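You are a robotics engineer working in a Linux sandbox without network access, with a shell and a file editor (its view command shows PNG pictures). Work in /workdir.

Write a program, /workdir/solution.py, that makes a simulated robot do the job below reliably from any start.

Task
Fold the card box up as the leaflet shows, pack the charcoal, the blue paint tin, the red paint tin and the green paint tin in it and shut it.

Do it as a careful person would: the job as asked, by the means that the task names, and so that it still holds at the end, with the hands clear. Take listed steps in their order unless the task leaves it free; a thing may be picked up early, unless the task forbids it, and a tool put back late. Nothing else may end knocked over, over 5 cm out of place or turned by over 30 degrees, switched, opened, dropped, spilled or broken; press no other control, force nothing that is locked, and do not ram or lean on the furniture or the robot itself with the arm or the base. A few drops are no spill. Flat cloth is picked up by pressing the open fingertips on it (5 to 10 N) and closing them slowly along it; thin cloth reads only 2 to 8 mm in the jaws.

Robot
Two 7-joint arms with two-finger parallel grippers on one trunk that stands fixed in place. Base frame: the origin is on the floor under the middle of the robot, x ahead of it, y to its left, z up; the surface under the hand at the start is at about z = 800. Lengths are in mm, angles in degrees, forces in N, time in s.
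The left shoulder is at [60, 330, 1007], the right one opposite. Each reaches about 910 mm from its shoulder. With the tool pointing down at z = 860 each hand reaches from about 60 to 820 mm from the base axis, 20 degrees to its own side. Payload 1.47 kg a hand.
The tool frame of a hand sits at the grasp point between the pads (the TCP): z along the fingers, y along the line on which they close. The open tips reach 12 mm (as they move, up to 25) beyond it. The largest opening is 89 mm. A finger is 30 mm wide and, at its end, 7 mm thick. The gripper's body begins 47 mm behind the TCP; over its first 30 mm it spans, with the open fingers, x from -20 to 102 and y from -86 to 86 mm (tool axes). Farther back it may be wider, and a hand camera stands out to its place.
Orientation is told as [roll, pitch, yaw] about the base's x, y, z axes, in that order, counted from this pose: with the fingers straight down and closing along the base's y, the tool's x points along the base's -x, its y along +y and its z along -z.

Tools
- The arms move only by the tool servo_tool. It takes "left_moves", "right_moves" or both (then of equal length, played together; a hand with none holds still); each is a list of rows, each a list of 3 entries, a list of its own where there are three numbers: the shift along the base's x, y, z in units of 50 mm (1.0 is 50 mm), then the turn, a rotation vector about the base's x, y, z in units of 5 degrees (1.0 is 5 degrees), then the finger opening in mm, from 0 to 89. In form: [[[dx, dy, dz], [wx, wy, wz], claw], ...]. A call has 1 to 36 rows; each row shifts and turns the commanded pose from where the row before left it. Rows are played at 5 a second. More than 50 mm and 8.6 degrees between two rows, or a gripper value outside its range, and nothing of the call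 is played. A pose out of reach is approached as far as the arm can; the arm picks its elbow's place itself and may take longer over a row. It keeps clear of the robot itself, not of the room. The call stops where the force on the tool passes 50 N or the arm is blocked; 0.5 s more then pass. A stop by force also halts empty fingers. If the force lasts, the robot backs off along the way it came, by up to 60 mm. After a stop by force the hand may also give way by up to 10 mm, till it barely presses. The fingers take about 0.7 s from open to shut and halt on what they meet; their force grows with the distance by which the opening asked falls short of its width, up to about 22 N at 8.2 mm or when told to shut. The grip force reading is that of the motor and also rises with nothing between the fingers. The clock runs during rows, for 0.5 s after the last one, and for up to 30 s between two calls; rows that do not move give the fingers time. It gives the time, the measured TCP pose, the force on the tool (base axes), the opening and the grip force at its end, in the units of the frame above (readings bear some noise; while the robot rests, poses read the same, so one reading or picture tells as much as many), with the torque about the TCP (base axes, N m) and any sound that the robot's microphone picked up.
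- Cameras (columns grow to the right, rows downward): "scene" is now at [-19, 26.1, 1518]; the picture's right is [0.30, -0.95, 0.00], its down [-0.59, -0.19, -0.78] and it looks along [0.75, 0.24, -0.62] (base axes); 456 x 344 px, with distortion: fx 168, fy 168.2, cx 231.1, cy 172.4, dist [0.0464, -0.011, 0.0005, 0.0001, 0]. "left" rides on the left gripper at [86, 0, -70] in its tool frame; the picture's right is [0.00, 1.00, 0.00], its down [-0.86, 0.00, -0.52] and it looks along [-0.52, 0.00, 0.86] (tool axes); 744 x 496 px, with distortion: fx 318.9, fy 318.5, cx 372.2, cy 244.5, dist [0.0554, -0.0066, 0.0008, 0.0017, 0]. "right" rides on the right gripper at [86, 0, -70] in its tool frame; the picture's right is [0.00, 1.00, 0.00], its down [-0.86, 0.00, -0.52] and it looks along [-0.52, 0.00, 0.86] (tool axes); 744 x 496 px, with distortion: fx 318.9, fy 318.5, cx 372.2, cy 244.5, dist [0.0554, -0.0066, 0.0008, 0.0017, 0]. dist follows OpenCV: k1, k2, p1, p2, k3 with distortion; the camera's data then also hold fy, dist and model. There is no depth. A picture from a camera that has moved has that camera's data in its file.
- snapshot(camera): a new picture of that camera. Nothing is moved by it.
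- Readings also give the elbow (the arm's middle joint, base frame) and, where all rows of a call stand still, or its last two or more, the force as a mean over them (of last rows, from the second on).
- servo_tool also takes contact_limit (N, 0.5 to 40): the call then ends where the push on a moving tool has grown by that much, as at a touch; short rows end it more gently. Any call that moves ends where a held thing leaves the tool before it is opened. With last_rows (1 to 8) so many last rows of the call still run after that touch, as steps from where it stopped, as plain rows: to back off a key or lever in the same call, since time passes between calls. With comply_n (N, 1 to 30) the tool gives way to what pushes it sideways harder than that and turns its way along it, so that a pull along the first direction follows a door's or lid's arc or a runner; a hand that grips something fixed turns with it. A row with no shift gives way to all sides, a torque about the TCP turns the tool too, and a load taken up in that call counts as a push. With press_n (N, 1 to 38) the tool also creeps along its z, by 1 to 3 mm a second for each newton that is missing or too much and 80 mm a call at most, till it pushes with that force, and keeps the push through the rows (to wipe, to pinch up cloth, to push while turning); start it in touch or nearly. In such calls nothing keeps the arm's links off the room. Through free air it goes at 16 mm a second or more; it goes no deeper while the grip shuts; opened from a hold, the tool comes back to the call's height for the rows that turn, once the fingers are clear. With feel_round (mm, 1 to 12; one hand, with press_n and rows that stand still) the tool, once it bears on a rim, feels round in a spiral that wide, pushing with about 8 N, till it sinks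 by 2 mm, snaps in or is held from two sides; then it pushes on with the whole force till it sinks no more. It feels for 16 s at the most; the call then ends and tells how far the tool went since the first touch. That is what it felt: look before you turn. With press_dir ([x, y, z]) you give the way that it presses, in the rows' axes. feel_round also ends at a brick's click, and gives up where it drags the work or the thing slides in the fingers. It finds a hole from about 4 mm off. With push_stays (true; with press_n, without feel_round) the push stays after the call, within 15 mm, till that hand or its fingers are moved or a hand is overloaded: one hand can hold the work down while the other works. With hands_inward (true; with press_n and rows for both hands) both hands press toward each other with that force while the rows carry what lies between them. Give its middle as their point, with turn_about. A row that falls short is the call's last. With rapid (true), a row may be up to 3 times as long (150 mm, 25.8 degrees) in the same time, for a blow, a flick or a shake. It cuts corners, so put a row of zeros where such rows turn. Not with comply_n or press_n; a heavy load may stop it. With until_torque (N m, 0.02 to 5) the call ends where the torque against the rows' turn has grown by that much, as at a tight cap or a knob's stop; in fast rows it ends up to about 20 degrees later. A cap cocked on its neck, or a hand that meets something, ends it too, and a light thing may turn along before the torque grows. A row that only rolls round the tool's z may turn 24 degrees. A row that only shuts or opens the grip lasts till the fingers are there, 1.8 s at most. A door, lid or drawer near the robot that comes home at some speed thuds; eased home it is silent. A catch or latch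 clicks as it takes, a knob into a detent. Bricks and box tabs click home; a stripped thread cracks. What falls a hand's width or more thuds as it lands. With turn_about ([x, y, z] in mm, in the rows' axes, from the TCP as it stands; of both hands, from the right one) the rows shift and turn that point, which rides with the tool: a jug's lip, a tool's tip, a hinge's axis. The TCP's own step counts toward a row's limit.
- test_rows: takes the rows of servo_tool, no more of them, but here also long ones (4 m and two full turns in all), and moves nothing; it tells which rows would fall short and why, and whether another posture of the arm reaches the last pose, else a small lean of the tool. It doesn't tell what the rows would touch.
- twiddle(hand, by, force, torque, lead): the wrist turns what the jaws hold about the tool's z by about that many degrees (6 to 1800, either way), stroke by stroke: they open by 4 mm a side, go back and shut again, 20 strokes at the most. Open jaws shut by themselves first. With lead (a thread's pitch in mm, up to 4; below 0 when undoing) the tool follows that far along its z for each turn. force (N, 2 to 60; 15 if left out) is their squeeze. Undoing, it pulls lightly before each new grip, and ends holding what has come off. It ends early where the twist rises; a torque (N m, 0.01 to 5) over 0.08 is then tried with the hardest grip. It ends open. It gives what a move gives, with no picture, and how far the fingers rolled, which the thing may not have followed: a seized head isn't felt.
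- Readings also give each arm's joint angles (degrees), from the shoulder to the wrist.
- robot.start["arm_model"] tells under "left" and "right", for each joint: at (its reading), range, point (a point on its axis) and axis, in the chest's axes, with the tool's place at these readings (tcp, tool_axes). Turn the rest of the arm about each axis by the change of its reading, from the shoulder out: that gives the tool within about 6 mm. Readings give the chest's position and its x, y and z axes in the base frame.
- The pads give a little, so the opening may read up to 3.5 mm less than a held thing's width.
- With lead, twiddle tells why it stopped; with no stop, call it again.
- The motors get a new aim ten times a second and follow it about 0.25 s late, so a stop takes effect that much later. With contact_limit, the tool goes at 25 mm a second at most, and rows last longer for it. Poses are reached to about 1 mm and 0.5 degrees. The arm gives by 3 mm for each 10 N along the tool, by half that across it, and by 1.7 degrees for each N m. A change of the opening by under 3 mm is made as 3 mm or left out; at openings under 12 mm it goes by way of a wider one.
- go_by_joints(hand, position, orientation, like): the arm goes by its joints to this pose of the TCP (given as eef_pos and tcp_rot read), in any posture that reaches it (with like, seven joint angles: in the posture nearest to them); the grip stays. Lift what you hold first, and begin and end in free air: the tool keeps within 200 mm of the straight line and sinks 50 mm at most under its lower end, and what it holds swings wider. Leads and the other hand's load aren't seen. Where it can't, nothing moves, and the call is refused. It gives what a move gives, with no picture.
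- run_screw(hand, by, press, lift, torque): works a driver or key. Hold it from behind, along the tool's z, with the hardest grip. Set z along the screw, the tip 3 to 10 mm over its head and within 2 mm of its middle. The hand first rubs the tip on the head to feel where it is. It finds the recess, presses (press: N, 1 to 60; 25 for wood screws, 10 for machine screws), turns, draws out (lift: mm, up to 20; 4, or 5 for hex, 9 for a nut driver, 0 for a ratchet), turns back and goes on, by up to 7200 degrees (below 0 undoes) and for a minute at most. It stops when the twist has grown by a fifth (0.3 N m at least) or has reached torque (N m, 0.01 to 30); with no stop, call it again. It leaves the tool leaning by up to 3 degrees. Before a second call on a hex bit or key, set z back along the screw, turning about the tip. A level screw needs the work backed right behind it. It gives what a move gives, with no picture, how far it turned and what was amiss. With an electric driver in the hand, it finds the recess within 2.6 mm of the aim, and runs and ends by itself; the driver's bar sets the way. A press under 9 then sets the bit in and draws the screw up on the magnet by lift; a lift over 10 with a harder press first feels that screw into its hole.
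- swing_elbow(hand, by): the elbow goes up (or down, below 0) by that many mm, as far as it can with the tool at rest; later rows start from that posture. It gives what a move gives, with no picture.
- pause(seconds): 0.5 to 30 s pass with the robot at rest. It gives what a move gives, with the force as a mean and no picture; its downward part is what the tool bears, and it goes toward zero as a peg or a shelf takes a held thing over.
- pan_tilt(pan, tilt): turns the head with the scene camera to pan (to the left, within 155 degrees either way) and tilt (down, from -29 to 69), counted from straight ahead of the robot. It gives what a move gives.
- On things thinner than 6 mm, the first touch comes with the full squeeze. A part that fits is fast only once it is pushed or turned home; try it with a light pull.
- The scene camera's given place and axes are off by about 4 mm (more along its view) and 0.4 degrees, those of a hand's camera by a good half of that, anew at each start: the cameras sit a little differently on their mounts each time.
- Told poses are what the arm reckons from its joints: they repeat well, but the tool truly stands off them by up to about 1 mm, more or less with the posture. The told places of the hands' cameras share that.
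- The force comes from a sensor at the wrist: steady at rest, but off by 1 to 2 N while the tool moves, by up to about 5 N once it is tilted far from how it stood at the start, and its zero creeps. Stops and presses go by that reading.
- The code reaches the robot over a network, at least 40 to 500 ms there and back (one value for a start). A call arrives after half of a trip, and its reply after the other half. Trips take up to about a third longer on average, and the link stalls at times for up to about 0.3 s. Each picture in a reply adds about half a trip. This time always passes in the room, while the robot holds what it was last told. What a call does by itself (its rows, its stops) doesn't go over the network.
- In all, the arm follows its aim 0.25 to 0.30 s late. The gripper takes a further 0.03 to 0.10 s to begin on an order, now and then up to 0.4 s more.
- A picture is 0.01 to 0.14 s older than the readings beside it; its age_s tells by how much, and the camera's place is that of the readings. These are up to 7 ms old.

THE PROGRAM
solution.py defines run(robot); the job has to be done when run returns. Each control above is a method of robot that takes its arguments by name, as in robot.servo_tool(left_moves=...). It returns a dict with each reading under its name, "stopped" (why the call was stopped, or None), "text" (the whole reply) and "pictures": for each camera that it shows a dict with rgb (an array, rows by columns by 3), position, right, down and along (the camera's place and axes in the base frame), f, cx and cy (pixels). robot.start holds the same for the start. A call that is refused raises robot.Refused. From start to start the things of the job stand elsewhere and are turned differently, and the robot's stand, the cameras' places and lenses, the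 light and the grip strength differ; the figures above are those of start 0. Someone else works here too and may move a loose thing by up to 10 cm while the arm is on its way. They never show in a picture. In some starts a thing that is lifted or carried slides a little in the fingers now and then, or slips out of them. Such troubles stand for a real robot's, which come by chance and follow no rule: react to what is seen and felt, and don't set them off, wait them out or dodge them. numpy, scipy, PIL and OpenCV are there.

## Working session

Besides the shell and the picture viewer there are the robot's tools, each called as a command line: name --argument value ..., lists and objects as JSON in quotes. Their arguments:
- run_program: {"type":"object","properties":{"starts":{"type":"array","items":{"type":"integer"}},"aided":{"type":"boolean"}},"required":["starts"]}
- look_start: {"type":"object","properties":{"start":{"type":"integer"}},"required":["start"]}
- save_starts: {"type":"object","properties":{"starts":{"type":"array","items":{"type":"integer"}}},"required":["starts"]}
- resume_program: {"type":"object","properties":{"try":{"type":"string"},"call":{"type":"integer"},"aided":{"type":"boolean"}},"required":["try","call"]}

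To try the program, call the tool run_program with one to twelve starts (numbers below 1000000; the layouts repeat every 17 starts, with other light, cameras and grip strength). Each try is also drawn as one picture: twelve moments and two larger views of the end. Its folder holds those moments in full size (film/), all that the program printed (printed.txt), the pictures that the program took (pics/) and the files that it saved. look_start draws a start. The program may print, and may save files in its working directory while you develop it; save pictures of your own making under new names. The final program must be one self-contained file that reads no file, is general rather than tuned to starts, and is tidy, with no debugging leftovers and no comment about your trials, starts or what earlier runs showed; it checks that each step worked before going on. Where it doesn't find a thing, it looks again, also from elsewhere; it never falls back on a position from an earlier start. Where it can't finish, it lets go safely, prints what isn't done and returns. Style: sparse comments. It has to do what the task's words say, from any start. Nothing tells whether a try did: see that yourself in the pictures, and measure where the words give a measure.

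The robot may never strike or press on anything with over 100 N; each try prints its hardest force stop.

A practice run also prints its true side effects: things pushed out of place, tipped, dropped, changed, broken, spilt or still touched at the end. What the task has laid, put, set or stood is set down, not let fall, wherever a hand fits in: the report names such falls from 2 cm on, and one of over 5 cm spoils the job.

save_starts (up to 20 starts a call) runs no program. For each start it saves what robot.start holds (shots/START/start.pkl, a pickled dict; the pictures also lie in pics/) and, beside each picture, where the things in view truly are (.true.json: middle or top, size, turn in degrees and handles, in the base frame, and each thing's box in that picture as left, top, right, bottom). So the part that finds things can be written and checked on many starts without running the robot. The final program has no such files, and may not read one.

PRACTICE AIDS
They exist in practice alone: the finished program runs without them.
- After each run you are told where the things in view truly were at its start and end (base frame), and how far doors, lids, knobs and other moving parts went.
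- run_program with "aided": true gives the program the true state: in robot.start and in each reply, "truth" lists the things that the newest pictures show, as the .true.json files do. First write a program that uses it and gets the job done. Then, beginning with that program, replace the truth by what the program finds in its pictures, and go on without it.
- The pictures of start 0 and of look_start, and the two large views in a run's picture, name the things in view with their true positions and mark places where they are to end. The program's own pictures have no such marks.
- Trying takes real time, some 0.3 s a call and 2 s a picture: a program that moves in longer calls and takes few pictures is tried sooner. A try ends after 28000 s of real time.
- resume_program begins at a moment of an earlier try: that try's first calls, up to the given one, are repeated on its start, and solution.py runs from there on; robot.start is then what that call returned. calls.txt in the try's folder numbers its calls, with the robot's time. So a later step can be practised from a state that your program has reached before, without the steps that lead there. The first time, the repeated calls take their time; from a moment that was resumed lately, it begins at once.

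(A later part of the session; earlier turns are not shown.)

```bash
cd /workdir; ls; ls runs | tail -20; wc -l src/* dev/*.py
```

```text
dev
pics
runs
shots
solution.py
src
start0
045_start5
046_start5
047_start5
048_start5
049_start13
050_start13
051_start10
051_start16
051_start3
052_start13
053_start16
054_start16
055_start16
056_start16
057_start16
058_start16
059_start10
059_start3
059_start6
059_start8
   50 src/a_geo.py
  178 src/b_see.py
  138 src/c_arms.py
  174 src/d_job.py
  228 src/e_fold.py
  122 src/f_pack.py
   61 dev/aid.py
    1 dev/armc.py
   24 dev/e1.py
   32 dev/e2.py
   26 dev/e3.py
   13 dev/e4.py
    9 dev/e5.py
   12 dev/e6.py
   16 dev/geo.py
   33 dev/kin.py
   24 dev/lay.py
   10 dev/lay2.py
   18 dev/lay3.py
   70 dev/lib0.py
    3 dev/m.py
  125 dev/ops.py
    9 dev/sheet.py
    7 dev/t1.py
   19 dev/v1.py
   15 dev/v2.py
 1417 total
```

```bash
cd /workdir; cat src/a_geo.py src/c_arms.py src/d_job.py
```

```text
"""Folds the card box, packs the charcoal and the three paint tins in it and shuts it."""
import cv2
import numpy as np
from scipy.ndimage import gaussian_filter1d
from scipy.optimize import least_squares
from scipy.spatial.transform import Rotation

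X, Y, Z = np.eye(3)
SHOULDER = {'left': np.array([60., 330, 1007]), 'right': np.array([60., -330, 1007])}
LENS = np.array([86., 0, -70])
TABLE = 800.


class Failed(Exception):
    pass


def sin(a):
    return np.sin(np.radians(a))


def cos(a):
    return np.cos(np.radians(a))


def wrap(a):
    return (a + 180) % 360 - 180


def unit(v):
    return np.asarray(v, float) / np.linalg.norm(v)


def bearing(v):
    return np.degrees(np.arctan2(v[1], v[0]))


def heading(a):
    return np.array([cos(a), sin(a), 0])


def rot(axis, a):
    return Rotation.from_rotvec(unit(axis) * a, degrees=True).as_matrix()


def place(pose, points):
    """Box-frame points in the base frame; pose is x, y, yaw."""
    return np.asarray(points, float) @ rot(Z, pose[2]).T + [pose[0], pose[1], TABLE]


class Blocked(Failed):
    pass


def tip(opening):
    """How far the fingertips reach beyond the TCP."""
    return np.sqrt(55 ** 2 - (opening / 2 - 9) ** 2) - 31


def tool(camera, lean=0, toward=Y):
    """Tool axes: fingers down, or leant to point partly along toward, with the camera on the given side."""
    z = toward * sin(lean) - Z * cos(lean)
    x = unit(camera - z * (camera @ z))
    return np.column_stack([x, np.cross(z, x), z])


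def stretch(hand, p, R):
    """Shoulder to wrist, which the arm spans up to 649 mm."""
    w = p - R[:, 2] * 269 - SHOULDER[hand]
    a = w @ R[:, 2]
    return np.hypot(a, np.sqrt(w @ w - a * a) - 76)


def within_reach(hand, point, R, offset, axis=None):
    """TCP pose that puts the tool's point offset at point, leant about it as far as the reach asks."""
    out = np.cross(point - SHOULDER[hand], Z)
    axis = out if axis is None else axis * np.sign(axis @ out)
    for lean in range(50):
        Q = rot(axis, lean) @ R
        if stretch(hand, point - Q @ offset, Q) < 634:
            break
    return point - Q @ offset, Q


def swing_and_spin(R):
    n = np.cross(-Z, R[:, 2])
    swing = n / max(np.linalg.norm(n), 1e-9) * np.arctan2(np.linalg.norm(n), -R[2, 2])
    return swing, bearing(Rotation.from_rotvec(-swing).apply(R[:, 0]))


class Arms:
    """Moves by waypoints (TCP, axes, opening); None keeps what was."""

    def __init__(self, robot):
        self.robot, self.state, self.sounds = robot, dict(robot.start), ''
        self.aim = {h: self.measured(h) for h in SHOULDER}
        self.opening = {h: float(np.clip(self.width(h), 0, 89)) for h in SHOULDER}
        self.holding = dict.fromkeys(SHOULDER)

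    def note(self, reply):
        self.state.update(reply)
        self.sounds += ' '.join(line for line in reply['text'].splitlines() if 'heard' in line)
        return reply

    def measured(self, hand):
        R = Rotation.from_euler('xyz', self.state[hand + '_tcp_rot'], degrees=True).as_matrix()
        return np.array(self.state[hand + '_eef_pos'], float), R * [-1, 1, -1]

    def force(self, hand):
        return np.array(self.state[hand + '_ft_force'], float)

    def width(self, hand):
        return self.state[hand + '_grip_width']

    def wait(self, seconds):
        self.note(self.robot.pause(seconds=seconds))

    def rows(self, hand, way, step=35, turn=7):
        (p0, R0), g0, rows = self.aim[hand], self.opening[hand], []
        for p, R, g in way:
            p, R, g = p0 if p is None else p, R0 if R is None else R, g0 if g is None else g
            w = Rotation.from_matrix(R @ R0.T).as_rotvec(degrees=True)
            n = int(np.ceil(max(1, np.linalg.norm(p - p0) / step, np.linalg.norm(w) / turn)))
            for k in range(1, n + 1):
                rows.append([((p - p0) / n / 50).tolist(), (w / n / 5).tolist(), float(np.clip(g0 + (g - g0) * k / n, 0, 89))])
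            p0, R0, g0 = p, R, g
        self.aim[hand], self.opening[hand] = (p0, R0), g0
        return rows

    def play(self, rows, **options):
        """Plays each hand's rows together. True where the call ended at a touch or a slip."""
        count = max(map(len, rows.values()))
        rows = {h: r + [[[0, 0, 0], [0, 0, 0], r[-1][2]]] * (count - len(r)) for h, r in rows.items()}
        for k in range(0, count, 36):
            reply = self.note(self.robot.servo_tool(**{h + '_moves': r[k:k + 36] for h, r in rows.items()}, **options))
            stop = reply['stopped'] or ''
            if stop or 'press_n' in options or 'out of reach' in reply['text']:
                self.aim.update({h: self.measured(h) for h in rows})
            if stop:
                if 'as was asked' in stop or 'left the tool' in stop:
                    return True
                self.holding = {h: spot and 'loose' for h, spot in self.holding.items()}
                raise Blocked(stop)
        return False

    def path(self, hand, way, step=35, turn=7, **options):
        return self.play({hand: self.rows(hand, way, step, turn)}, **options)

    def shift(self, hand, by, **options):
        return self.path(hand, [(self.aim[hand][0] + by, None, None)], **options)

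    def grip(self, hand, opening, rows=3):
        self.path(hand, [(None, None, opening)] * rows)

    def fly(self, hand, goal, above=0):
        """Goes through free air, first up to the height above; the wrist turns the way that its joint allows."""
        p, R, g = goal
        for _ in range(3):
            (p0, R0), way = self.aim[hand], []
            if p0[2] + R0[2, 2] * 20 < TABLE + above - 10:
                p0, R0 = within_reach(hand, np.r_[(p0 + R0[:, 2] * 20)[:2], TABLE + above], R0, Z * 20)
                way = [(p0, R0, None)]
            (s0, a0), (s1, a1) = swing_and_spin(R0), swing_and_spin(R)
            b0, b1 = bearing(p0 - SHOULDER[hand]), bearing(p - SHOULDER[hand])
            wrist = self.state[hand + '_joint angles'][6] * (1 if hand == 'left' else -1)
            spin = wrap(a1 - b1) - wrist - wrap(a0 - b0 - wrist) + wrap(b1 - b0)
            n = int(np.ceil(max(1, np.linalg.norm(p - p0) / 45, np.hypot(spin, np.degrees(np.linalg.norm(s1 - s0))) / 7.5)))
            for k in np.arange(1, n + 1) / n:
                way.append((p0 + (p - p0) * k, Rotation.from_rotvec(s0 + (s1 - s0) * k).as_matrix() @ tool(heading(a0 + spin * k)), g))
            self.path(hand, way, step=46, turn=8.5)
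            at, axes = self.measured(hand)
            if np.linalg.norm(at - p) < 2.5 and Rotation.from_matrix(axes @ R.T).magnitude() < 0.014:
                return
            self.aim[hand], above = (at, axes), 0
        if np.linalg.norm(at - p) > 8:
            raise Blocked(f'the {hand} hand does not reach {np.round(p)}')

    def settle_posture(self, hand):
        """Elbow up and the camera facing away from the shoulder, so that the wrist has room both ways."""
        e = 1 if hand == 'left' else -1
        try:
            self.note(self.robot.go_by_joints(hand=hand, position=[400, e * 330, 1090], orientation=[0, 0, 180],
                                              like=[0, -20, 0, 115, 0, 88, 0]))
        except self.robot.Refused:
            pass
        self.aim[hand] = self.measured(hand)


EARS = {'ear' + a + b: (int(a + '1'), int(b + '1')) for a in '+-' for b in '+-'}
HINGES = ['side+', 'side-', *EARS, 'front', 'top', 'inner', 'back', 'lid', 'wing+', 'wing-', 'flap']
GOODS = {'charcoal': (36, (0, 45)), 'blue': (48, (52, -22)), 'red': (48, (0, -22)), 'green': (48, (-52, -22))}
OUTLINE = np.array([[e * x, y, 0] for e in (1, -1) for x, y in
                    ((0, -191), (45, -191), (92, -191), (143, -136), (143, 0), (143, 136), (128, 262), (70, 327), (0, 327))], float)


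class Job(Arms):
    """Box frame: origin under the middle of the floor panel, y toward the lid, z up."""

    def __init__(self, robot):
        super().__init__(robot)
        self.pose = self.edge = self.board = None
        self.fold = dict.fromkeys(HINGES, 0.)
        self.mount = {h: np.zeros(6) for h in SHOULDER}

    def at(self, hand, point, R, g=0, off=0, square=False):
        """Waypoint with the fingertips' middle, or the place off along the closing line, at a box-frame point."""
        R = rot(Z, self.pose[2]) @ R
        p, Q = within_reach(hand, place(self.pose, point), R, np.array([0, off, tip(g)]), R[:, 1] if square else None)
        dip = (np.abs(Q[2, :2]) - np.abs(R[2, :2])) @ [15, g / 2 + 7]
        return p + Z * max(dip, 0), Q, g

    def local(self, point):
        return (point - place(self.pose, [0, 0, 0])) @ rot(Z, self.pose[2])

    def snap(self, camera):
        picture = self.note(self.robot.snapshot(camera=camera))['pictures'][camera]
        return View(picture, self.mount.get(camera, np.zeros(6)))

    def view(self, hand, target, azimuth=None, distance=310, g=None, above=130):
        """A picture with the base-frame target in the part that the fingers leave free."""
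        if azimuth is None:
            azimuth = swing_and_spin(self.aim[hand][1])[1]
        sight = LENS + np.array([-sin(16), 0, cos(16)]) * distance
        self.fly(hand, (*within_reach(hand, np.array(target, float), tool(heading(azimuth)), sight), g), above)
        return self.snap(hand)

    def park(self, hand):
        self.let_go(hand)
        y = max(330, self.pose[1] + 330) if hand == 'left' else min(-250, self.pose[1] - 420)
        if np.linalg.norm(self.aim[hand][0] - [380, y, 1060]) > 60:
            self.fly(hand, (np.array([380, y, 1060]), tool(X), None), 180)

    def survey(self):
        for hand in SHOULDER:
            self.settle_posture(hand)
        for x, y in ((520, 230), (600, 120), (480, 380)):
            view = self.view('left', [x, y, TABLE], 0, 420, 89)
            self.pose = search_box(view, grid_lines(self.fold), np.array([x + 30., y]), 260, np.arange(-70, 290, 2))
            if self.pose is not None and match_lines(view, grid_lines(self.fold), self.pose)[2] > 0.48:
                break
        else:
            raise Failed('the flat box was not found')
        self.calibrate('left', (0, -80, 80))
        for back in (130, 200, 60):
            self.edge = find_table_edge(self.view('left', [self.pose[0] - back, self.pose[1], TABLE], 0, 380))
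            if self.edge is not None and 60 < self.pose[0] - self.edge < 330:
                break
        else:
            raise Failed("the bench's edge was not found")
        self.park('left')
        for x, y in ((0, -380), (60, -480), (-40, -280)):
            self.board = find_board(self.view('right', [self.pose[0] + x, self.pose[1] + y, TABLE], 0, 400, 89))
            if self.board is not None:
                break
        else:
            raise Failed('the board with the goods was not found')
        self.park('right')

    def calibrate(self, hand, turns, target=(0, 40, 0)):
        """Looks at the box from several sides, which tells how the camera sits on its mount."""
        matches, target = [], place(self.pose, target)
        for turn in turns:
            view = self.view(hand, target, bearing(target - SHOULDER[hand]) + turn, g=89)
            self.pose, found, clear = match_lines(view, grid_lines(self.fold), self.pose)
            matches += [found] * int(clear > 0.45)
        if len(matches) > 1:
            result = solve(matches, self.pose, self.mount[hand])
            self.pose, self.mount[hand] = result[:3], result[3:]

    def look(self, hand, y=20):
        self.read(self.view(hand, place(self.pose, [0, y, 0]), 0))

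    def read(self, view):
        pose, found, clear = match_lines(view, grid_lines(self.fold), self.pose)
        self.pose = solve([found], pose)

    def clear_of_board(self, x, yaw, outline):
        """The least y of the box at which the box-frame outline points keep off the board."""
        rim = np.concatenate([np.linspace(a, b, 30) for a, b in zip(self.board, np.roll(self.board, 1, 0))])
        points = place([x, 0, yaw], outline)
        near = np.abs(rim[:, None, 0] - points[None, :, 0]) < 30
        return np.max((rim[:, None, 1] - points[None, :, 1])[near], initial=-1000)

    def flat_station(self, x):
        room = np.r_[OUTLINE - Y * 15, [[0, -232, 0], [-170, -145, 0], [170, -145, 0]]]
        return np.array([x, max(170, self.clear_of_board(x, 0, room)), 0])

    def slide(self, goal):
        """Draws the flat card over the bench, clear of the board and the back; turning it takes both hands."""
        start = self.pose.copy()
        start[2] = (start[2] + 70) % 360 - 70
        whole = goal[2] - start[2]
        turn = np.clip(1.2 * whole + 2.5 * np.sign(whole), -65, 65) if abs(whole) > 2.5 else 0
        deepest = max(self.edge + 335, place(start, OUTLINE)[:, 0].max())
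        poses = [start]
        for k in np.linspace(0, 1, 6 + int(abs(turn) / 3))[1:]:
            x, y, yaw = start + np.r_[goal[:2] - start[:2], turn] * k
            x = min(x, deepest - place([0, 0, yaw], OUTLINE)[:, 0].max())
            poses.append(np.array([x, max(y, self.clear_of_board(x, yaw, OUTLINE) + 12), yaw]))
        across, ahead = heading(90 - start[2] - turn / 2), heading(-start[2] - turn / 2)
        grips = {'left': (Z * 3, tool(ahead, 15, -across))}
        if turn:
            arm = across * (112 if abs(across[0]) > 0.4 else 160)
            grips = {'left': (Z * 3 + arm, tool(ahead, 20, -across)), 'right': (Z * 3 - arm, tool(ahead, 25, across))}
        self.park('right')
        for hand, (spot, R) in grips.items():
            self.let_go(hand)
            self.fly(hand, self.at(hand, spot + Z * 110, R), 130)
            self.path(hand, [self.at(hand, spot + Z * 10, R)], step=25)
            self.holding[hand] = 'loose'
            self.shift(hand, -Z * 18, contact_limit=3, step=2)
            grips[hand] = spot + Z * (self.aim[hand][0][2] - self.at(hand, spot, R)[0][2] - 4.5), R
        rows = {hand: [] for hand in grips}
        for self.pose in poses:
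            for hand, (spot, R) in grips.items():
                rows[hand] += self.rows(hand, [self.at(hand, spot, R)], 49, 8.5)
        self.play(rows)
        for hand in grips:
            self.let_go(hand)
        self.park('right')
        self.look('left', 50)

    def bring(self, x):
        station = self.flat_station(x)
        for _ in range(8):
            if np.all(np.abs([*(self.pose - station)[:2], wrap(self.pose[2])]) < [10, 18, 5]):
                return
            self.slide(station)
        raise Failed('the card could not be drawn into place')

    def hold(self, hand, x, y, look, camera=X, lean=35):
        """Pins the card to the bench with the shut fingertips; the push stays while the other hand looks and works."""
        other, toward = ('left', Y) if hand == 'right' else ('right', -Y)
        R = tool(camera, lean, toward)
        for _ in range(3):
            if self.holding[hand] != (x, y):
                self.park(other)
                self.let_go(hand)
                self.fly(hand, self.at(hand, np.array([x, y, 130]) - toward * 20, R), 150)
                self.path(hand, [self.at(hand, [x, y, 40], R), self.at(hand, [x, y, 9], R)], step=25)
                self.holding[hand] = (x, y)
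                self.path(hand, [(None, None, None)] * 8, press_n=32, press_dir=[0, 0, -1], push_stays=True, comply_n=2)
                self.look(other, look)
            if np.linalg.norm(self.fingertips(hand)[:2] - [x, y]) < 20 and self.force(hand)[2] > 18:
                return
            self.holding[hand] = 'loose'
        raise Blocked('the card could not be held down')

    def fingertips(self, hand):
        p, R = self.measured(hand)
        return self.local(p + R[:, 2] * tip(np.clip(self.width(hand), 0, 89)))

    def let_go(self, hand):
        spot, self.holding[hand] = self.holding[hand], None
        if spot:
            if self.width(hand) > 2:
                self.grip(hand, min(89, self.width(hand) + 16), 2)
            p, R = self.measured(hand)
            p, Q = within_reach(hand, p + R[:, 2] * 20 + Z * 130, R, Z * 20)
            self.path(hand, [(self.aim[hand][0] + Z * 45, None, None), (p, Q, None)], step=25)
            self.aim[hand] = self.measured(hand)
```

```bash
cd /workdir; cat src/e_fold.py src/f_pack.py dev/aid.py dev/m.py dev/t1.py
```

```text
    def crack(self, hand, hinge, out, length, R, push, top=62):
        """Presses the fingertips against a flat panel's free edge and carries it up. Gives how far out the edge lay."""
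        out_base = rot(Z, self.pose[2]) @ out
        beside = lambda z: self.at(hand, hinge + out * (length + 14) + Z * z, R)
        self.fly(hand, beside(110), 130)
        self.path(hand, [beside(30), beside(6)], step=25)
        rest = self.force(hand)
        self.shift(hand, -Z * 12, contact_limit=2, step=1.5)
        p = self.aim[hand][0] - Z * 1.2
        self.path(hand, [(p, None, None), (p - out_base * 9, None, None)], step=3)
        for _ in range(7):
            felt = self.force(hand) - rest
            missing = push - felt @ out_base + 0.3 * max(felt[2], 0)
            if missing < 1.5:
                break
            self.shift(hand, -out_base * np.clip(missing / 1.5, 1, 5) + Z * min(0, felt[2] - 1) * 0.1, step=2)
        error = (self.fingertips(hand) - hinge) @ out - 7 - length
        preload = (self.measured(hand)[0] - self.aim[hand][0]) @ out_base
        if missing < 5 and abs(error) < 14:
            way = []
            for t in np.arange(4, top + 1, 4):
                r = length - np.interp(t, [0, 15, top], [preload, max(preload, 7), 5])
                way.append(self.at(hand, hinge + out * (error + r * cos(t) + 1.5 * sin(t) + 7) + Z * (1.5 + r * sin(t) - 1.5 * cos(t)), R))
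            self.path(hand, way)
            self.wait(3)
        else:
            error = 0
        self.shift(hand, out_base * 45 + Z * 3, step=12)
        return error

    def overfold(self, hand, hinge, out, length, R, top):
        """Sweeps a half-raised panel far past upright and dwells, as the crease springs back."""
        r, k = length - 9, length / 51
        point = lambda d, z: self.at(hand, hinge + out * (d + 7) + Z * z, R)
        arc = lambda t, r=r: point(r * cos(t) + 1.5 * sin(t), 1.5 + r * sin(t) - 1.5 * cos(t))
        if self.measured(hand)[0][2] > TABLE + 80:
            self.fly(hand, point(length + 15, 110), 130)
        self.path(hand, [point(length + 15, 30), point(length + 11, 5), point(length + 1, 5)], step=15)
        rest = self.force(hand)
        sweep = [point(45.5 * k, 11 * k), point(33.5 * k, 22 * k), point(18.5 * k, 32 * k)]
        self.path(hand, sweep + [arc(t, np.interp(t, [90, 130], [r - 3, r])) for t in np.arange(90, min(top, 139), 6)], step=6)
        for t in np.r_[144:top:6, top]:
            self.path(hand, [arc(t)])
            if (self.force(hand) - rest)[2] > 22:
                break
        self.wait(7)
        self.path(hand, [arc(a) for a in np.arange(t - 15, 89, -15)] + [point(length - 5, r), point(length - 5, 110)], step=20)

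    def fold_panel(self, name, hinge, out, length, top):
        hand, R, hinge = 'left', tool(Y if out[0] else X), np.array(hinge, float)
        if self.fold[name] < 40:
            hinge += out * np.clip(self.crack(hand, hinge - Y * 29 * abs(out[0]), out, length, R, 14), -4, 4)
        self.overfold(hand, hinge, out, length, R, top)
        self.fold[name] = 0.65 * (top - 12)
        self.look(hand, max(20, hinge[1] - 30))

    def fold_side(self, name):
        e = int(name[-1] + '1')
        self.bring(self.edge + 167 if e < 0 else self.work_x)
        self.hold('right', 0, -40, 20)
        self.fold_panel(name, (e * 91.5, 15, 0), X * e, 51, 162)
        return self.fold[name] > 68

    def fold_ear(self, name, top=146):
        """One finger backs the side wall while the other swings the ear in."""
        ex, ey = EARS[name]
        hand = 'right' if name == 'ear--' else 'left'
        if hand == 'right':
            self.hold('left', 0, 55, -30)
        elif ey < 0:
            self.hold('right', -50, -112, 20, Y)
        else:
            self.hold('right', 0, -40, 20)
        R = tool(Y * ey)
        off = -ex * np.sign(R[0, 1]) / 2

        def swing(t, z=14, out=0):
            inner = np.interp(t, [90, 130], [95, 91.5]) - 38 * sin(t) + np.interp(t, [70, 100], [8, 0]) + out
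            g = np.interp(t, [0, 90, 130], [150, 113, 93]) + out - inner
            y = 93 + 38 * cos(t) + np.interp(t, [0, 90], [-8, 1.5])
            return self.at(hand, [ex * inner, ey * y, z], R, g, off * g)
        beside = lambda z: self.at(hand, [ex * 146, ey * 103, z], R)
        self.fly(hand, beside(110), 130)
        self.path(hand, [beside(40), beside(14)], step=25)
        self.path(hand, [swing(0, 14, 12)] + [swing(t) for t in np.r_[0:top:10, top]], step=9)
        self.wait(8)
        self.path(hand, [swing(t) for t in np.arange(140, 59, -10)] + [swing(60, 110)], step=20)
        self.fold[name] = 88
        self.look(hand, 20 if hand == 'left' else -30)
        return self.fold[name] > 76

    def take_end(self, hand, hinge_y, length, push):
        """Raises the end panel of the blank and pinches it upright, as a handle."""
        e, R = np.sign(hinge_y), tool(X)
        error = np.clip(self.crack(hand, Y * hinge_y, Y * e, length, R, push, 68), -6, 6)
        self.pose[:2] += heading(self.pose[2] + 90)[:2] * e * error
        pad = lambda d, z, g: self.at(hand, [0, hinge_y + e * d, z], R, g, -e * g / 2, True)
        k = length / 51
        self.path(hand, [pad(length + 10, 70, 75), pad(length + 6, 40, 75), pad(length + 2, 7, 72)], step=15)
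        self.path(hand, [pad(45 * k, 7, 66), pad(33 * k, 17 * k, 58), pad(21 * k, 24 * k, 48), pad(9, 24 * k, 30),
                         pad(2.5, 22 * k, 10), pad(0, 22 * k, 0)] + [(None, None, 0)] * 3, step=5)
        return self.width(hand) > 1.2

    def raise_front(self):
        hand, R = 'right', tool(X)
        pad = lambda y, z, g: self.at(hand, [0, y, z], R, g, g / 2, True)
        self.hold('left', 0, 55, -30)
        raised = self.take_end(hand, -138.8, 51, 11)
        if raised:
            self.path(hand, [pad(-81.5 - 56.5 * cos(a), 22 + 51 * sin(a), 0) for a in np.arange(5, 81, 5)])
            self.wait(3)
            raised = self.width(hand) > 1.2
            self.path(hand, [pad(-115, 72, 40), pad(-135, 72, 70), pad(-140, 125, 70)], step=15)
            self.fold.update(front=40, inner=20)
        else:
            self.shift(hand, Z * 110)
        self.look(hand, -30)
        return raised

    def roll_front(self):
        """Stands the front wall up, rolls the inner wall over the ears and presses its tabs into the slots."""
        hand, R = 'right', tool(X)
        jaws = lambda inner, outer, z: self.at(hand, [0, (inner + outer) / 2, z], R, inner - outer, 0, True)

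        def rolled(a, t, r):
            u = lambda b: np.array([-cos(b), sin(b)])
            b = a + t
            y, z = [-81.5, 1.5] + 51 * u(a) + 6.3 * u(a + np.interp(t, [0, 110, 180], [0, 15, 90])) + r * u(b) - 1.5 * u(b + 90)
            y -= np.interp(b, [170, 190], [7, 0])
            return jaws(y, min(y, np.interp(b, [215, 235], [-94, -83])) if a >= 90 else y, z)
        self.hold('left', 0, 55, -30)
        self.fly(hand, jaws(-178, -178, 130), 140)
        self.path(hand, [jaws(-175, -175, 60)], step=25)
        self.path(hand, [rolled(a, 30, 32) for a in np.arange(35, 91, 5)], step=10)
        self.path(hand, [rolled(90, t, np.interp(t, [30, 60], [32, 36])) for t in np.arange(35, 131, 5)])
        squeeze = ((-42, -92, 22), (-48, -88, 13), (-54, -84, 9), (-58, -83, 8), (-62, -83, 8), (-66, -83, 9), (-70, -83, 11), (-73, -83, 12))
        self.sounds = ''
        self.path(hand, [jaws(*row) for row in squeeze for _ in (0, 1)], step=5)
        self.grip(hand, 0, 4)
        self.grip(hand, 50, 2)
        self.path(hand, [jaws(-53, -103, 90), jaws(-74, -74, 90), jaws(-74, -74, 62)], step=20)
        for z in (56, 52, 49, 46, 43):
            self.path(hand, [jaws(-74, -74, z)], step=2)
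            if self.sounds.count('click') >= 2 and z < 50:
                break
        latched = self.sounds.count('click') >= 2
        if latched:
            self.fold.update({'front': 90, 'top': 81, 'inner': 98, 'side+': 90, 'side-': 90, 'ear+-': 90, 'ear--': 90})
        self.look(hand, -30)
        return latched

    def draw_tray(self, x):
        """Draws the box by its front wall as near to the right arm as the board lets it."""
        hand, room = 'right', [[dx, -102, 0] for dx in (-80, -40, 0, 40, 80)]
        pinch = lambda z, g: self.at(hand, [0, -78, z], tool(X), g, 0, True)
        self.park('left')
        self.let_go(hand)
        self.look(hand)
        self.fly(hand, pinch(110, 34), 130)
        self.path(hand, [pinch(33, 34)], step=25)
        self.holding[hand] = 'wall'
        self.path(hand, [pinch(33, 0)] * 4)
        if 6 < self.width(hand) < 14:
            start, way = self.pose.copy(), []
            for k in np.linspace(0, 1, 9)[1:]:
                dx, y, yaw = start + np.r_[x - start[0], 50 - start[1], -wrap(start[2])] * k
                self.pose = np.array([dx, max(y, self.clear_of_board(dx, yaw, room)), yaw])
                way.append(pinch(33, 0))
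            self.path(hand, way, step=12)
        self.let_go(hand)
        self.look(hand)
        return abs(self.pose[0] - x) < 10 and abs(wrap(self.pose[2])) < 4

    def raise_back(self):
        """Stands the back wall and the lid up by the flap, then lays them back, so that the wings can be folded on the bench."""
        hand, R = 'left', tool(X)
        pad = lambda y, z, g: self.at(hand, [0, y, z], R, g, -g / 2, True)
        self.hold('right', 0, 45, 170)
        raised = self.take_end(hand, 285.5, 41, 14)
        if raised:
            arc = [pad(81.5 + 203 * cos(a), 17.7 + 203 * sin(a), 0) for a in np.arange(0, 93, 4)]
            self.path(hand, arc)
            raised = self.width(hand) > 1.2
            self.path(hand, arc[::-1] if raised else [pad(305, 240, 0)])
            self.wait(5)
            self.path(hand, [pad(305, 18, 40), pad(330, 20, 70)] if raised else [pad(330, 240, 70)], step=15)
            self.fold.update(flap=50, back=3)
        self.shift(hand, Z * 100)
        self.look(hand, 170)
        return raised

    def fold_wing(self, name):
        e = int(name[-1] + '1')
        self.hold('right', 0, 168, 200, X, 40)
        self.fold_panel(name, (e * 87, 232, 0), X * e, 41, 151)
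        return self.fold[name] > 78

    def fold_flap(self):
        """The flap is left short of upright: its spring against the front wall is what keeps the lid shut."""
        self.hold('right', 0, 168, 200, X, 40)
        self.fold_panel('flap', (0, 285.5, 0), Y, 41, 123)
        return self.fold['flap'] > 60

    def raise_lid(self):
        """Stands the lid up by a wing while the right hand holds a side wall, and lets it lean back."""
        hand, R, Q = 'left', tool(-Y, 40, -Y), tool(Y, 45, Y)

        def grasp(a, g, back=0):
            turn = rot(X, a)
            return self.at(hand, np.array([0, 81.5, 1.5]) + turn @ (np.array([-86.5, 142, 16]) - R[:, 2] * back), turn @ R, g)
        self.fly('right', self.at('right', [91.5, -40, 110], Q, 30), 150)
        self.path('right', [self.at('right', [91.5, -10, z], Q, g) for z, g in ((70, 30), (33, 30), (33, 0), (33, 0), (33, 0))], step=20)
        self.holding['right'] = 'wall'
        self.fly(hand, grasp(0, 34, 130), 150)
        self.path(hand, [grasp(0, 34), grasp(0, 0)] + [(None, None, 0)] * 3, step=20)
        raised, a = self.width(hand) > 1.2, 0
        if raised:
            self.path(hand, [grasp(a, 0) for a in np.arange(4, 89, 4)])
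            self.wait(7)
            raised, a = self.width(hand) > 1.2, 40
            self.path(hand, [grasp(a, 0) for a in np.arange(82, 39, -6)])
            self.fold['back'] = 38
        self.path(hand, [grasp(a, 34)] * 2 + [grasp(a, 34, 110)], step=15)
        self.park(hand)
        self.let_go('right')
        self.look('right')
        return raised

    def pick(self, name, goods):
        """Takes a thing off the bench. Gives the lean of the tool, which has to be kept for setting it down."""
        hand, (spot, along), width = 'right', goods[name], GOODS[name][0]
        away = bearing(spot - SHOULDER[hand])
        others = [p + heading(a or 0) * k for n, (p, a) in goods.items() if n != name for k in ([0] if a is None else range(-40, 41, 20))]

        def cost(camera):
            pads = [spot + heading(camera + 90) * e * (width / 2 + 17) + heading(camera) * k for e in (1, -1) for k in (-12, 0, 12)]
            gap = min([np.linalg.norm((pad - other)[:2]) for pad in pads for other in others], default=99)
            return abs(wrap(camera - away)) + 30 * max(0, 38 - gap)
        camera = heading(min(away + np.arange(-90, 90, 10) if along is None else (along, along + 180), key=cost))
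        seat, pads = place(self.pose, [*GOODS[name][1], 8]), Z * tip(width)
        for lean in range(0, 26, 2):
            R, Q = tool(camera, lean, camera), rot(Z, self.pose[2]) @ tool(X, lean, X)
            if max(stretch(hand, spot + Z * 40 - R @ pads, R), stretch(hand, seat - Q @ pads, Q)) < 634:
                break
        else:
            lean = 0
        over = lambda z, g: (*within_reach(hand, spot + Z * (z + 15 * sin(lean)), tool(camera, lean, camera), pads), g)
        self.fly(hand, over(90, width + 22), 130)
        self.path(hand, [over(25, width + 22), over(3.5, width + 22)], step=25)
        self.grip(hand, width - 5)
        self.shift(hand, Z * 32, step=12)
        return lean

    def put(self, name, lean):
        hand, (width, seat) = 'right', GOODS[name]
        R = tool(X, lean, X)
        over = lambda x, y, z: self.at(hand, [x, y, z + 15 * sin(lean)], R, width)[:2] + (width - 5,)
        self.fly(hand, over(seat[0], -135, 48))
        self.path(hand, [over(seat[0], -125, 70), over(*seat, 70), over(*seat, 18)], step=18)
        self.shift(hand, -Z * 18, contact_limit=3, step=2)
        self.grip(hand, width + 6, 2)
        self.shift(hand, Z * 100, step=25)

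    def pack(self, name):
        goods = self.find_goods(name)
        self.put(name, self.pick(name, goods))
        self.look('right')
        return self.packed(name)

    def shut(self):
        """The left hand swings the lid over from behind; the right one steadies the box and tucks the flap in."""
        R, Q = tool(-Y, 55, -Y), tool(Y, 50, Y)

        def behind(back, lid, r=120):
            u = lambda a: np.array([0, cos(a), sin(a)])
            clear = 1.5 + 15 * abs(sin(back + lid + 55))
            return self.at('left', np.array([0, 81.5, 1.5]) + 51 * u(back) + r * u(back + lid) - clear * u(back + lid + 90), R)
        front = lambda y, z, g=0: self.at('right', [0, y, z], Q, g)
        self.fly('right', front(-140, 90, 60), 150)
        self.path('right', [front(-110, 32, 60), front(-92, 27, 60)], step=12)
        self.fly('left', self.at('left', [0, 380, 170], R), 230)
        self.path('left', [self.at('left', [0, y, z], R) for y, z in ((350, 50), (320, 24), (262, 24))], step=20)
        self.path('left', [behind(a, 0, np.interp(a, [20, 60], [140, 125])) for a in np.arange(20, 86, 5)], step=18)
        self.path('left', [behind(90, 0, 50), behind(90, 20, 48)], step=12)
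        self.wait(4)
        if self.path('left', [behind(90, b, np.interp(b, [20, 64], [48, 62])) for b in np.arange(24, 69, 4)], contact_limit=14):
            raise Blocked('a wing does not go in')
        self.path('right', [front(-125, 32, 60), front(-125, 76), front(-95, 76), front(-85, 70), front(-77.5, 68)], step=8)
        self.path('left', [behind(90, b, 62) for b in range(70, 83, 2)])
        self.st('in')
        self.path('right', [front(-90, 68)], step=1.5)
        self.path('right', [front(-120, 75), front(-120, 32, 60), front(-92, 27, 60)], step=15)
        self.st('stop')
        rest = self.force('left')
        self.path('left', [behind(90, 82, 100), behind(90, 84, 135), behind(90, 90, 135)], step=10)
        for b in (92, 94, 96, 98):
            self.path('left', [behind(90, b, 135)], step=6)
            if np.linalg.norm(self.force('left') - rest) > 9:
                break
        self.st('pressed')
        self.wait(15)
        self.shift('left', Z * 20, step=4)
        self.shift('left', Z * 90)
        self.path('right', [front(-140, 60, 60), front(-170, 140, 60)])
        self.park('right')
        self.fold.update(back=88, lid=92, flap=87)
        self.look('left', 0)
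        self.look('right', 0) if self.park('left') is None else 0
        return self.fold['lid'] > 85

    def step(self, what, action, *arguments):
        for _ in range(3):
            try:
                if action(*arguments):
                    return
            except Blocked as trouble:
                print(f'{what}: {trouble}')
                self.back_off()
        raise Failed(what)

    def back_off(self):
        for hand in SHOULDER:
            self.aim[hand], self.holding[hand] = self.measured(hand), 'loose'
            self.let_go(hand)
        self.park('right')
        self.look('left')

    def build(self):
        self.work_x = np.clip(440, self.edge + 105, self.edge + 140)
        self.bring(self.edge + 167)
        self.park('left')
        self.calibrate('right', (70, 0, -80), (0, -60, 0))
        self.park('right')
        for name in ('side-', 'side+'):
            self.step('fold up the sides', self.fold_side, name)
        for name in ('ear-+', 'ear++', 'ear+-', 'ear--'):
            self.step('fold in the ears', self.fold_ear, name)
        self.step('raise the front wall', self.raise_front)
        self.step('roll the inner wall into its slots', self.roll_front)
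        self.step('draw the box nearer', self.draw_tray, self.edge + 155)
        self.step('raise the back wall', self.raise_back)
        for name in ('wing-', 'wing+'):
            self.step('fold the wings', self.fold_wing, name)
        self.step('fold the flap', self.fold_flap)
        self.step('draw the box nearer', self.draw_tray, np.clip(470, self.edge + 110, self.edge + 155))
        self.step('stand the lid up', self.raise_lid)
        for name in GOODS:
            self.step('pack', self.pack, name)
        self.step('shut the lid', self.shut)
        self.park('right')
import pickle, sys, traceback
np.set_printoptions(precision=1, suppress=True, linewidth=200)
NAMES={'left side':'side-','right side':'side+','left front ear':'ear--','right front ear':'ear+-','left back ear':'ear-+','right back ear':'ear++','front wall':'front','wall top':'top','inner wall':'inner','back wall':'back','lid':'lid','left lid wing':'wing-','right lid wing':'wing+','lid flap':'flap'}
class Dev(Job):
    USE_TRUTH=True
    def __init__(s,robot):
        s.th={}; s.now={}; s.true={}; s.log=[]; s.n=0; s.last={}
        super().__init__(robot); s.note(robot.start); s.n=0
    def note(s,r):
        super().note(r); s.n+=1
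        if 'truth' in r:
            s.now={t['name']:t for t in r['truth']}; s.th.update(s.now)
            for n,t in s.now.items():
                if n[9:] in NAMES: s.true[NAMES[n[9:]]]=t['now']
        if r.get('stopped') and 'as was asked' not in r['stopped']: print('   STOPPED:',str(r['stopped'])[:100])
        for l in r['text'].split('\n'):
            if 'reach' in l or 'heard' in l or 'clear of' in l: print('   !!',s.n,l[:160])
        return r
    def tp(s):
        t=s.th.get('card box'); return None if t is None else np.array([*t['centre'][:2],t['yaw']],float)
    def say(s,tag):
        ch={k:round(v) for k,v in s.true.items() if abs(v-s.last.get(k,0))>1.5}; s.last.update({k:s.true[k] for k in ch})
        e='' if s.pose is None or s.tp() is None else np.r_[(s.pose-s.tp())[:2],wrap(s.pose[2]-s.tp()[2])]
        print(f"{s.n:3d} {s.state['time_s']:4.0f}s",tag,s.tp(),'err',e,' '.join(f'{k}={v}' for k,v in ch.items()))
    def snap(s,c):
        v=super().snap(c)
        s.log.append(dict(n=s.n,cam=c,pic={k:x for k,x in v.data.items() if k!='rgb'},mount=v.mount.copy(),true=dict(s.true),now=s.now,th=dict(s.th),pose=None if s.pose is None else s.pose.copy(),fold=dict(s.fold),state={k:x for k,x in s.state.items() if k not in('pictures','truth','arm_model')}))
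        return v
    def read(s,view):
        if not s.USE_TRUTH: return super().read(view)
        if 'card box' in s.now: s.pose=s.tp()
        else: print('   (box not listed)')
        s.fold.update(s.true)
    def find_goods(s,name):
        c=s.board.mean(0); s.view('right',[*c,809],0,330,89)
        out={}
        for n in GOODS:
            t=s.th[n if n=='charcoal' else n+' paint tin']; out[n]=(np.array([*t['centre'][:2],t['foot_top_z'][0]]),t['yaw'] if n=='charcoal' else None)
        if name!='charcoal':
            v=s.view('right',out[name][0],0,230,89)
        return out
    def packed(s,name):
        p=s.local(s.th[name if name=='charcoal' else name+' paint tin']['centre']); print('    packed',name,p); return np.linalg.norm(p[:2]-GOODS[name][1])<12 and p[2]<16
    def st(s,t):
        s.snap('scene'); print('  ',t,' '.join(f"{NAMES[n[9:]]}={x['now']:.0f}" for n,x in s.now.items() if n[9:] in ('lid','back wall','lid flap','left lid wing','right lid wing')),s.tp(),s.force('left'),s.force('right'))
    def resume(s,edge,board=None):
        s.edge=edge; s.work_x=np.clip(440,edge+105,edge+140); s.pose=s.tp(); s.fold.update(s.true); t=s.th.get('goods board') or board and dict(centre=board,yaw=board[2])
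        if t: s.board=place([*t['centre'][:2],t['yaw']],[[75,140,0],[-75,140,0],[-75,-140,0],[75,-140,0]])[:,:2]
def traced(name):
    f=getattr(Job,name)
    def g(s,*a,**k):
        r=f(s,*a,**k); s.say(name+' '+' '.join(str(x) for x in a[:2] if isinstance(x,(str,int)))+(f' -> {r:.1f}' if isinstance(r,float) else ' FALSE' if r is not None and not r else '')); return r
    setattr(Dev,name,g)
for n in TRACE: traced(n)
def run(robot):
    out=sys.stdout; sys.stdout=open('trace.txt','w')
    s=Dev(robot)
    try: main(s)
    except Exception: traceback.print_exc(file=sys.stdout); s.say('end')
    sys.stdout.close(); sys.stdout=out; print(*[l[:110] for l in open('trace.txt') if any(k in l for k in ('FALSE','STOPPED','Failed','Error','reach',' shut '))][-8:],sep='')
    pickle.dump(s.log,open('log.pkl','wb'))
TRACE='survey calibrate slide crack fold_side fold_ear raise_front roll_front draw_tray raise_back fold_wing fold_flap raise_lid pack shut'.split()
def main(s):
    s.survey(); s.build(); print(s.mount)
TRACE=[]
def main(s):
    s.snap('scene'); s.resume(420,(582,-37,-109)); s.st('start'); s.snap('right'); s.snap('left')
    print(s.state['left_torque'],s.state['right_torque'],[(n[9:],x['centre']) for n,x in s.now.items() if 'card box ' in n and 'centre' in x])
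    for k in range(6):
        s.shift('right',-Y*1.5); s.st('back'); print(s.state['left_torque'],s.state['right_torque'])
    s.snap('right')
```

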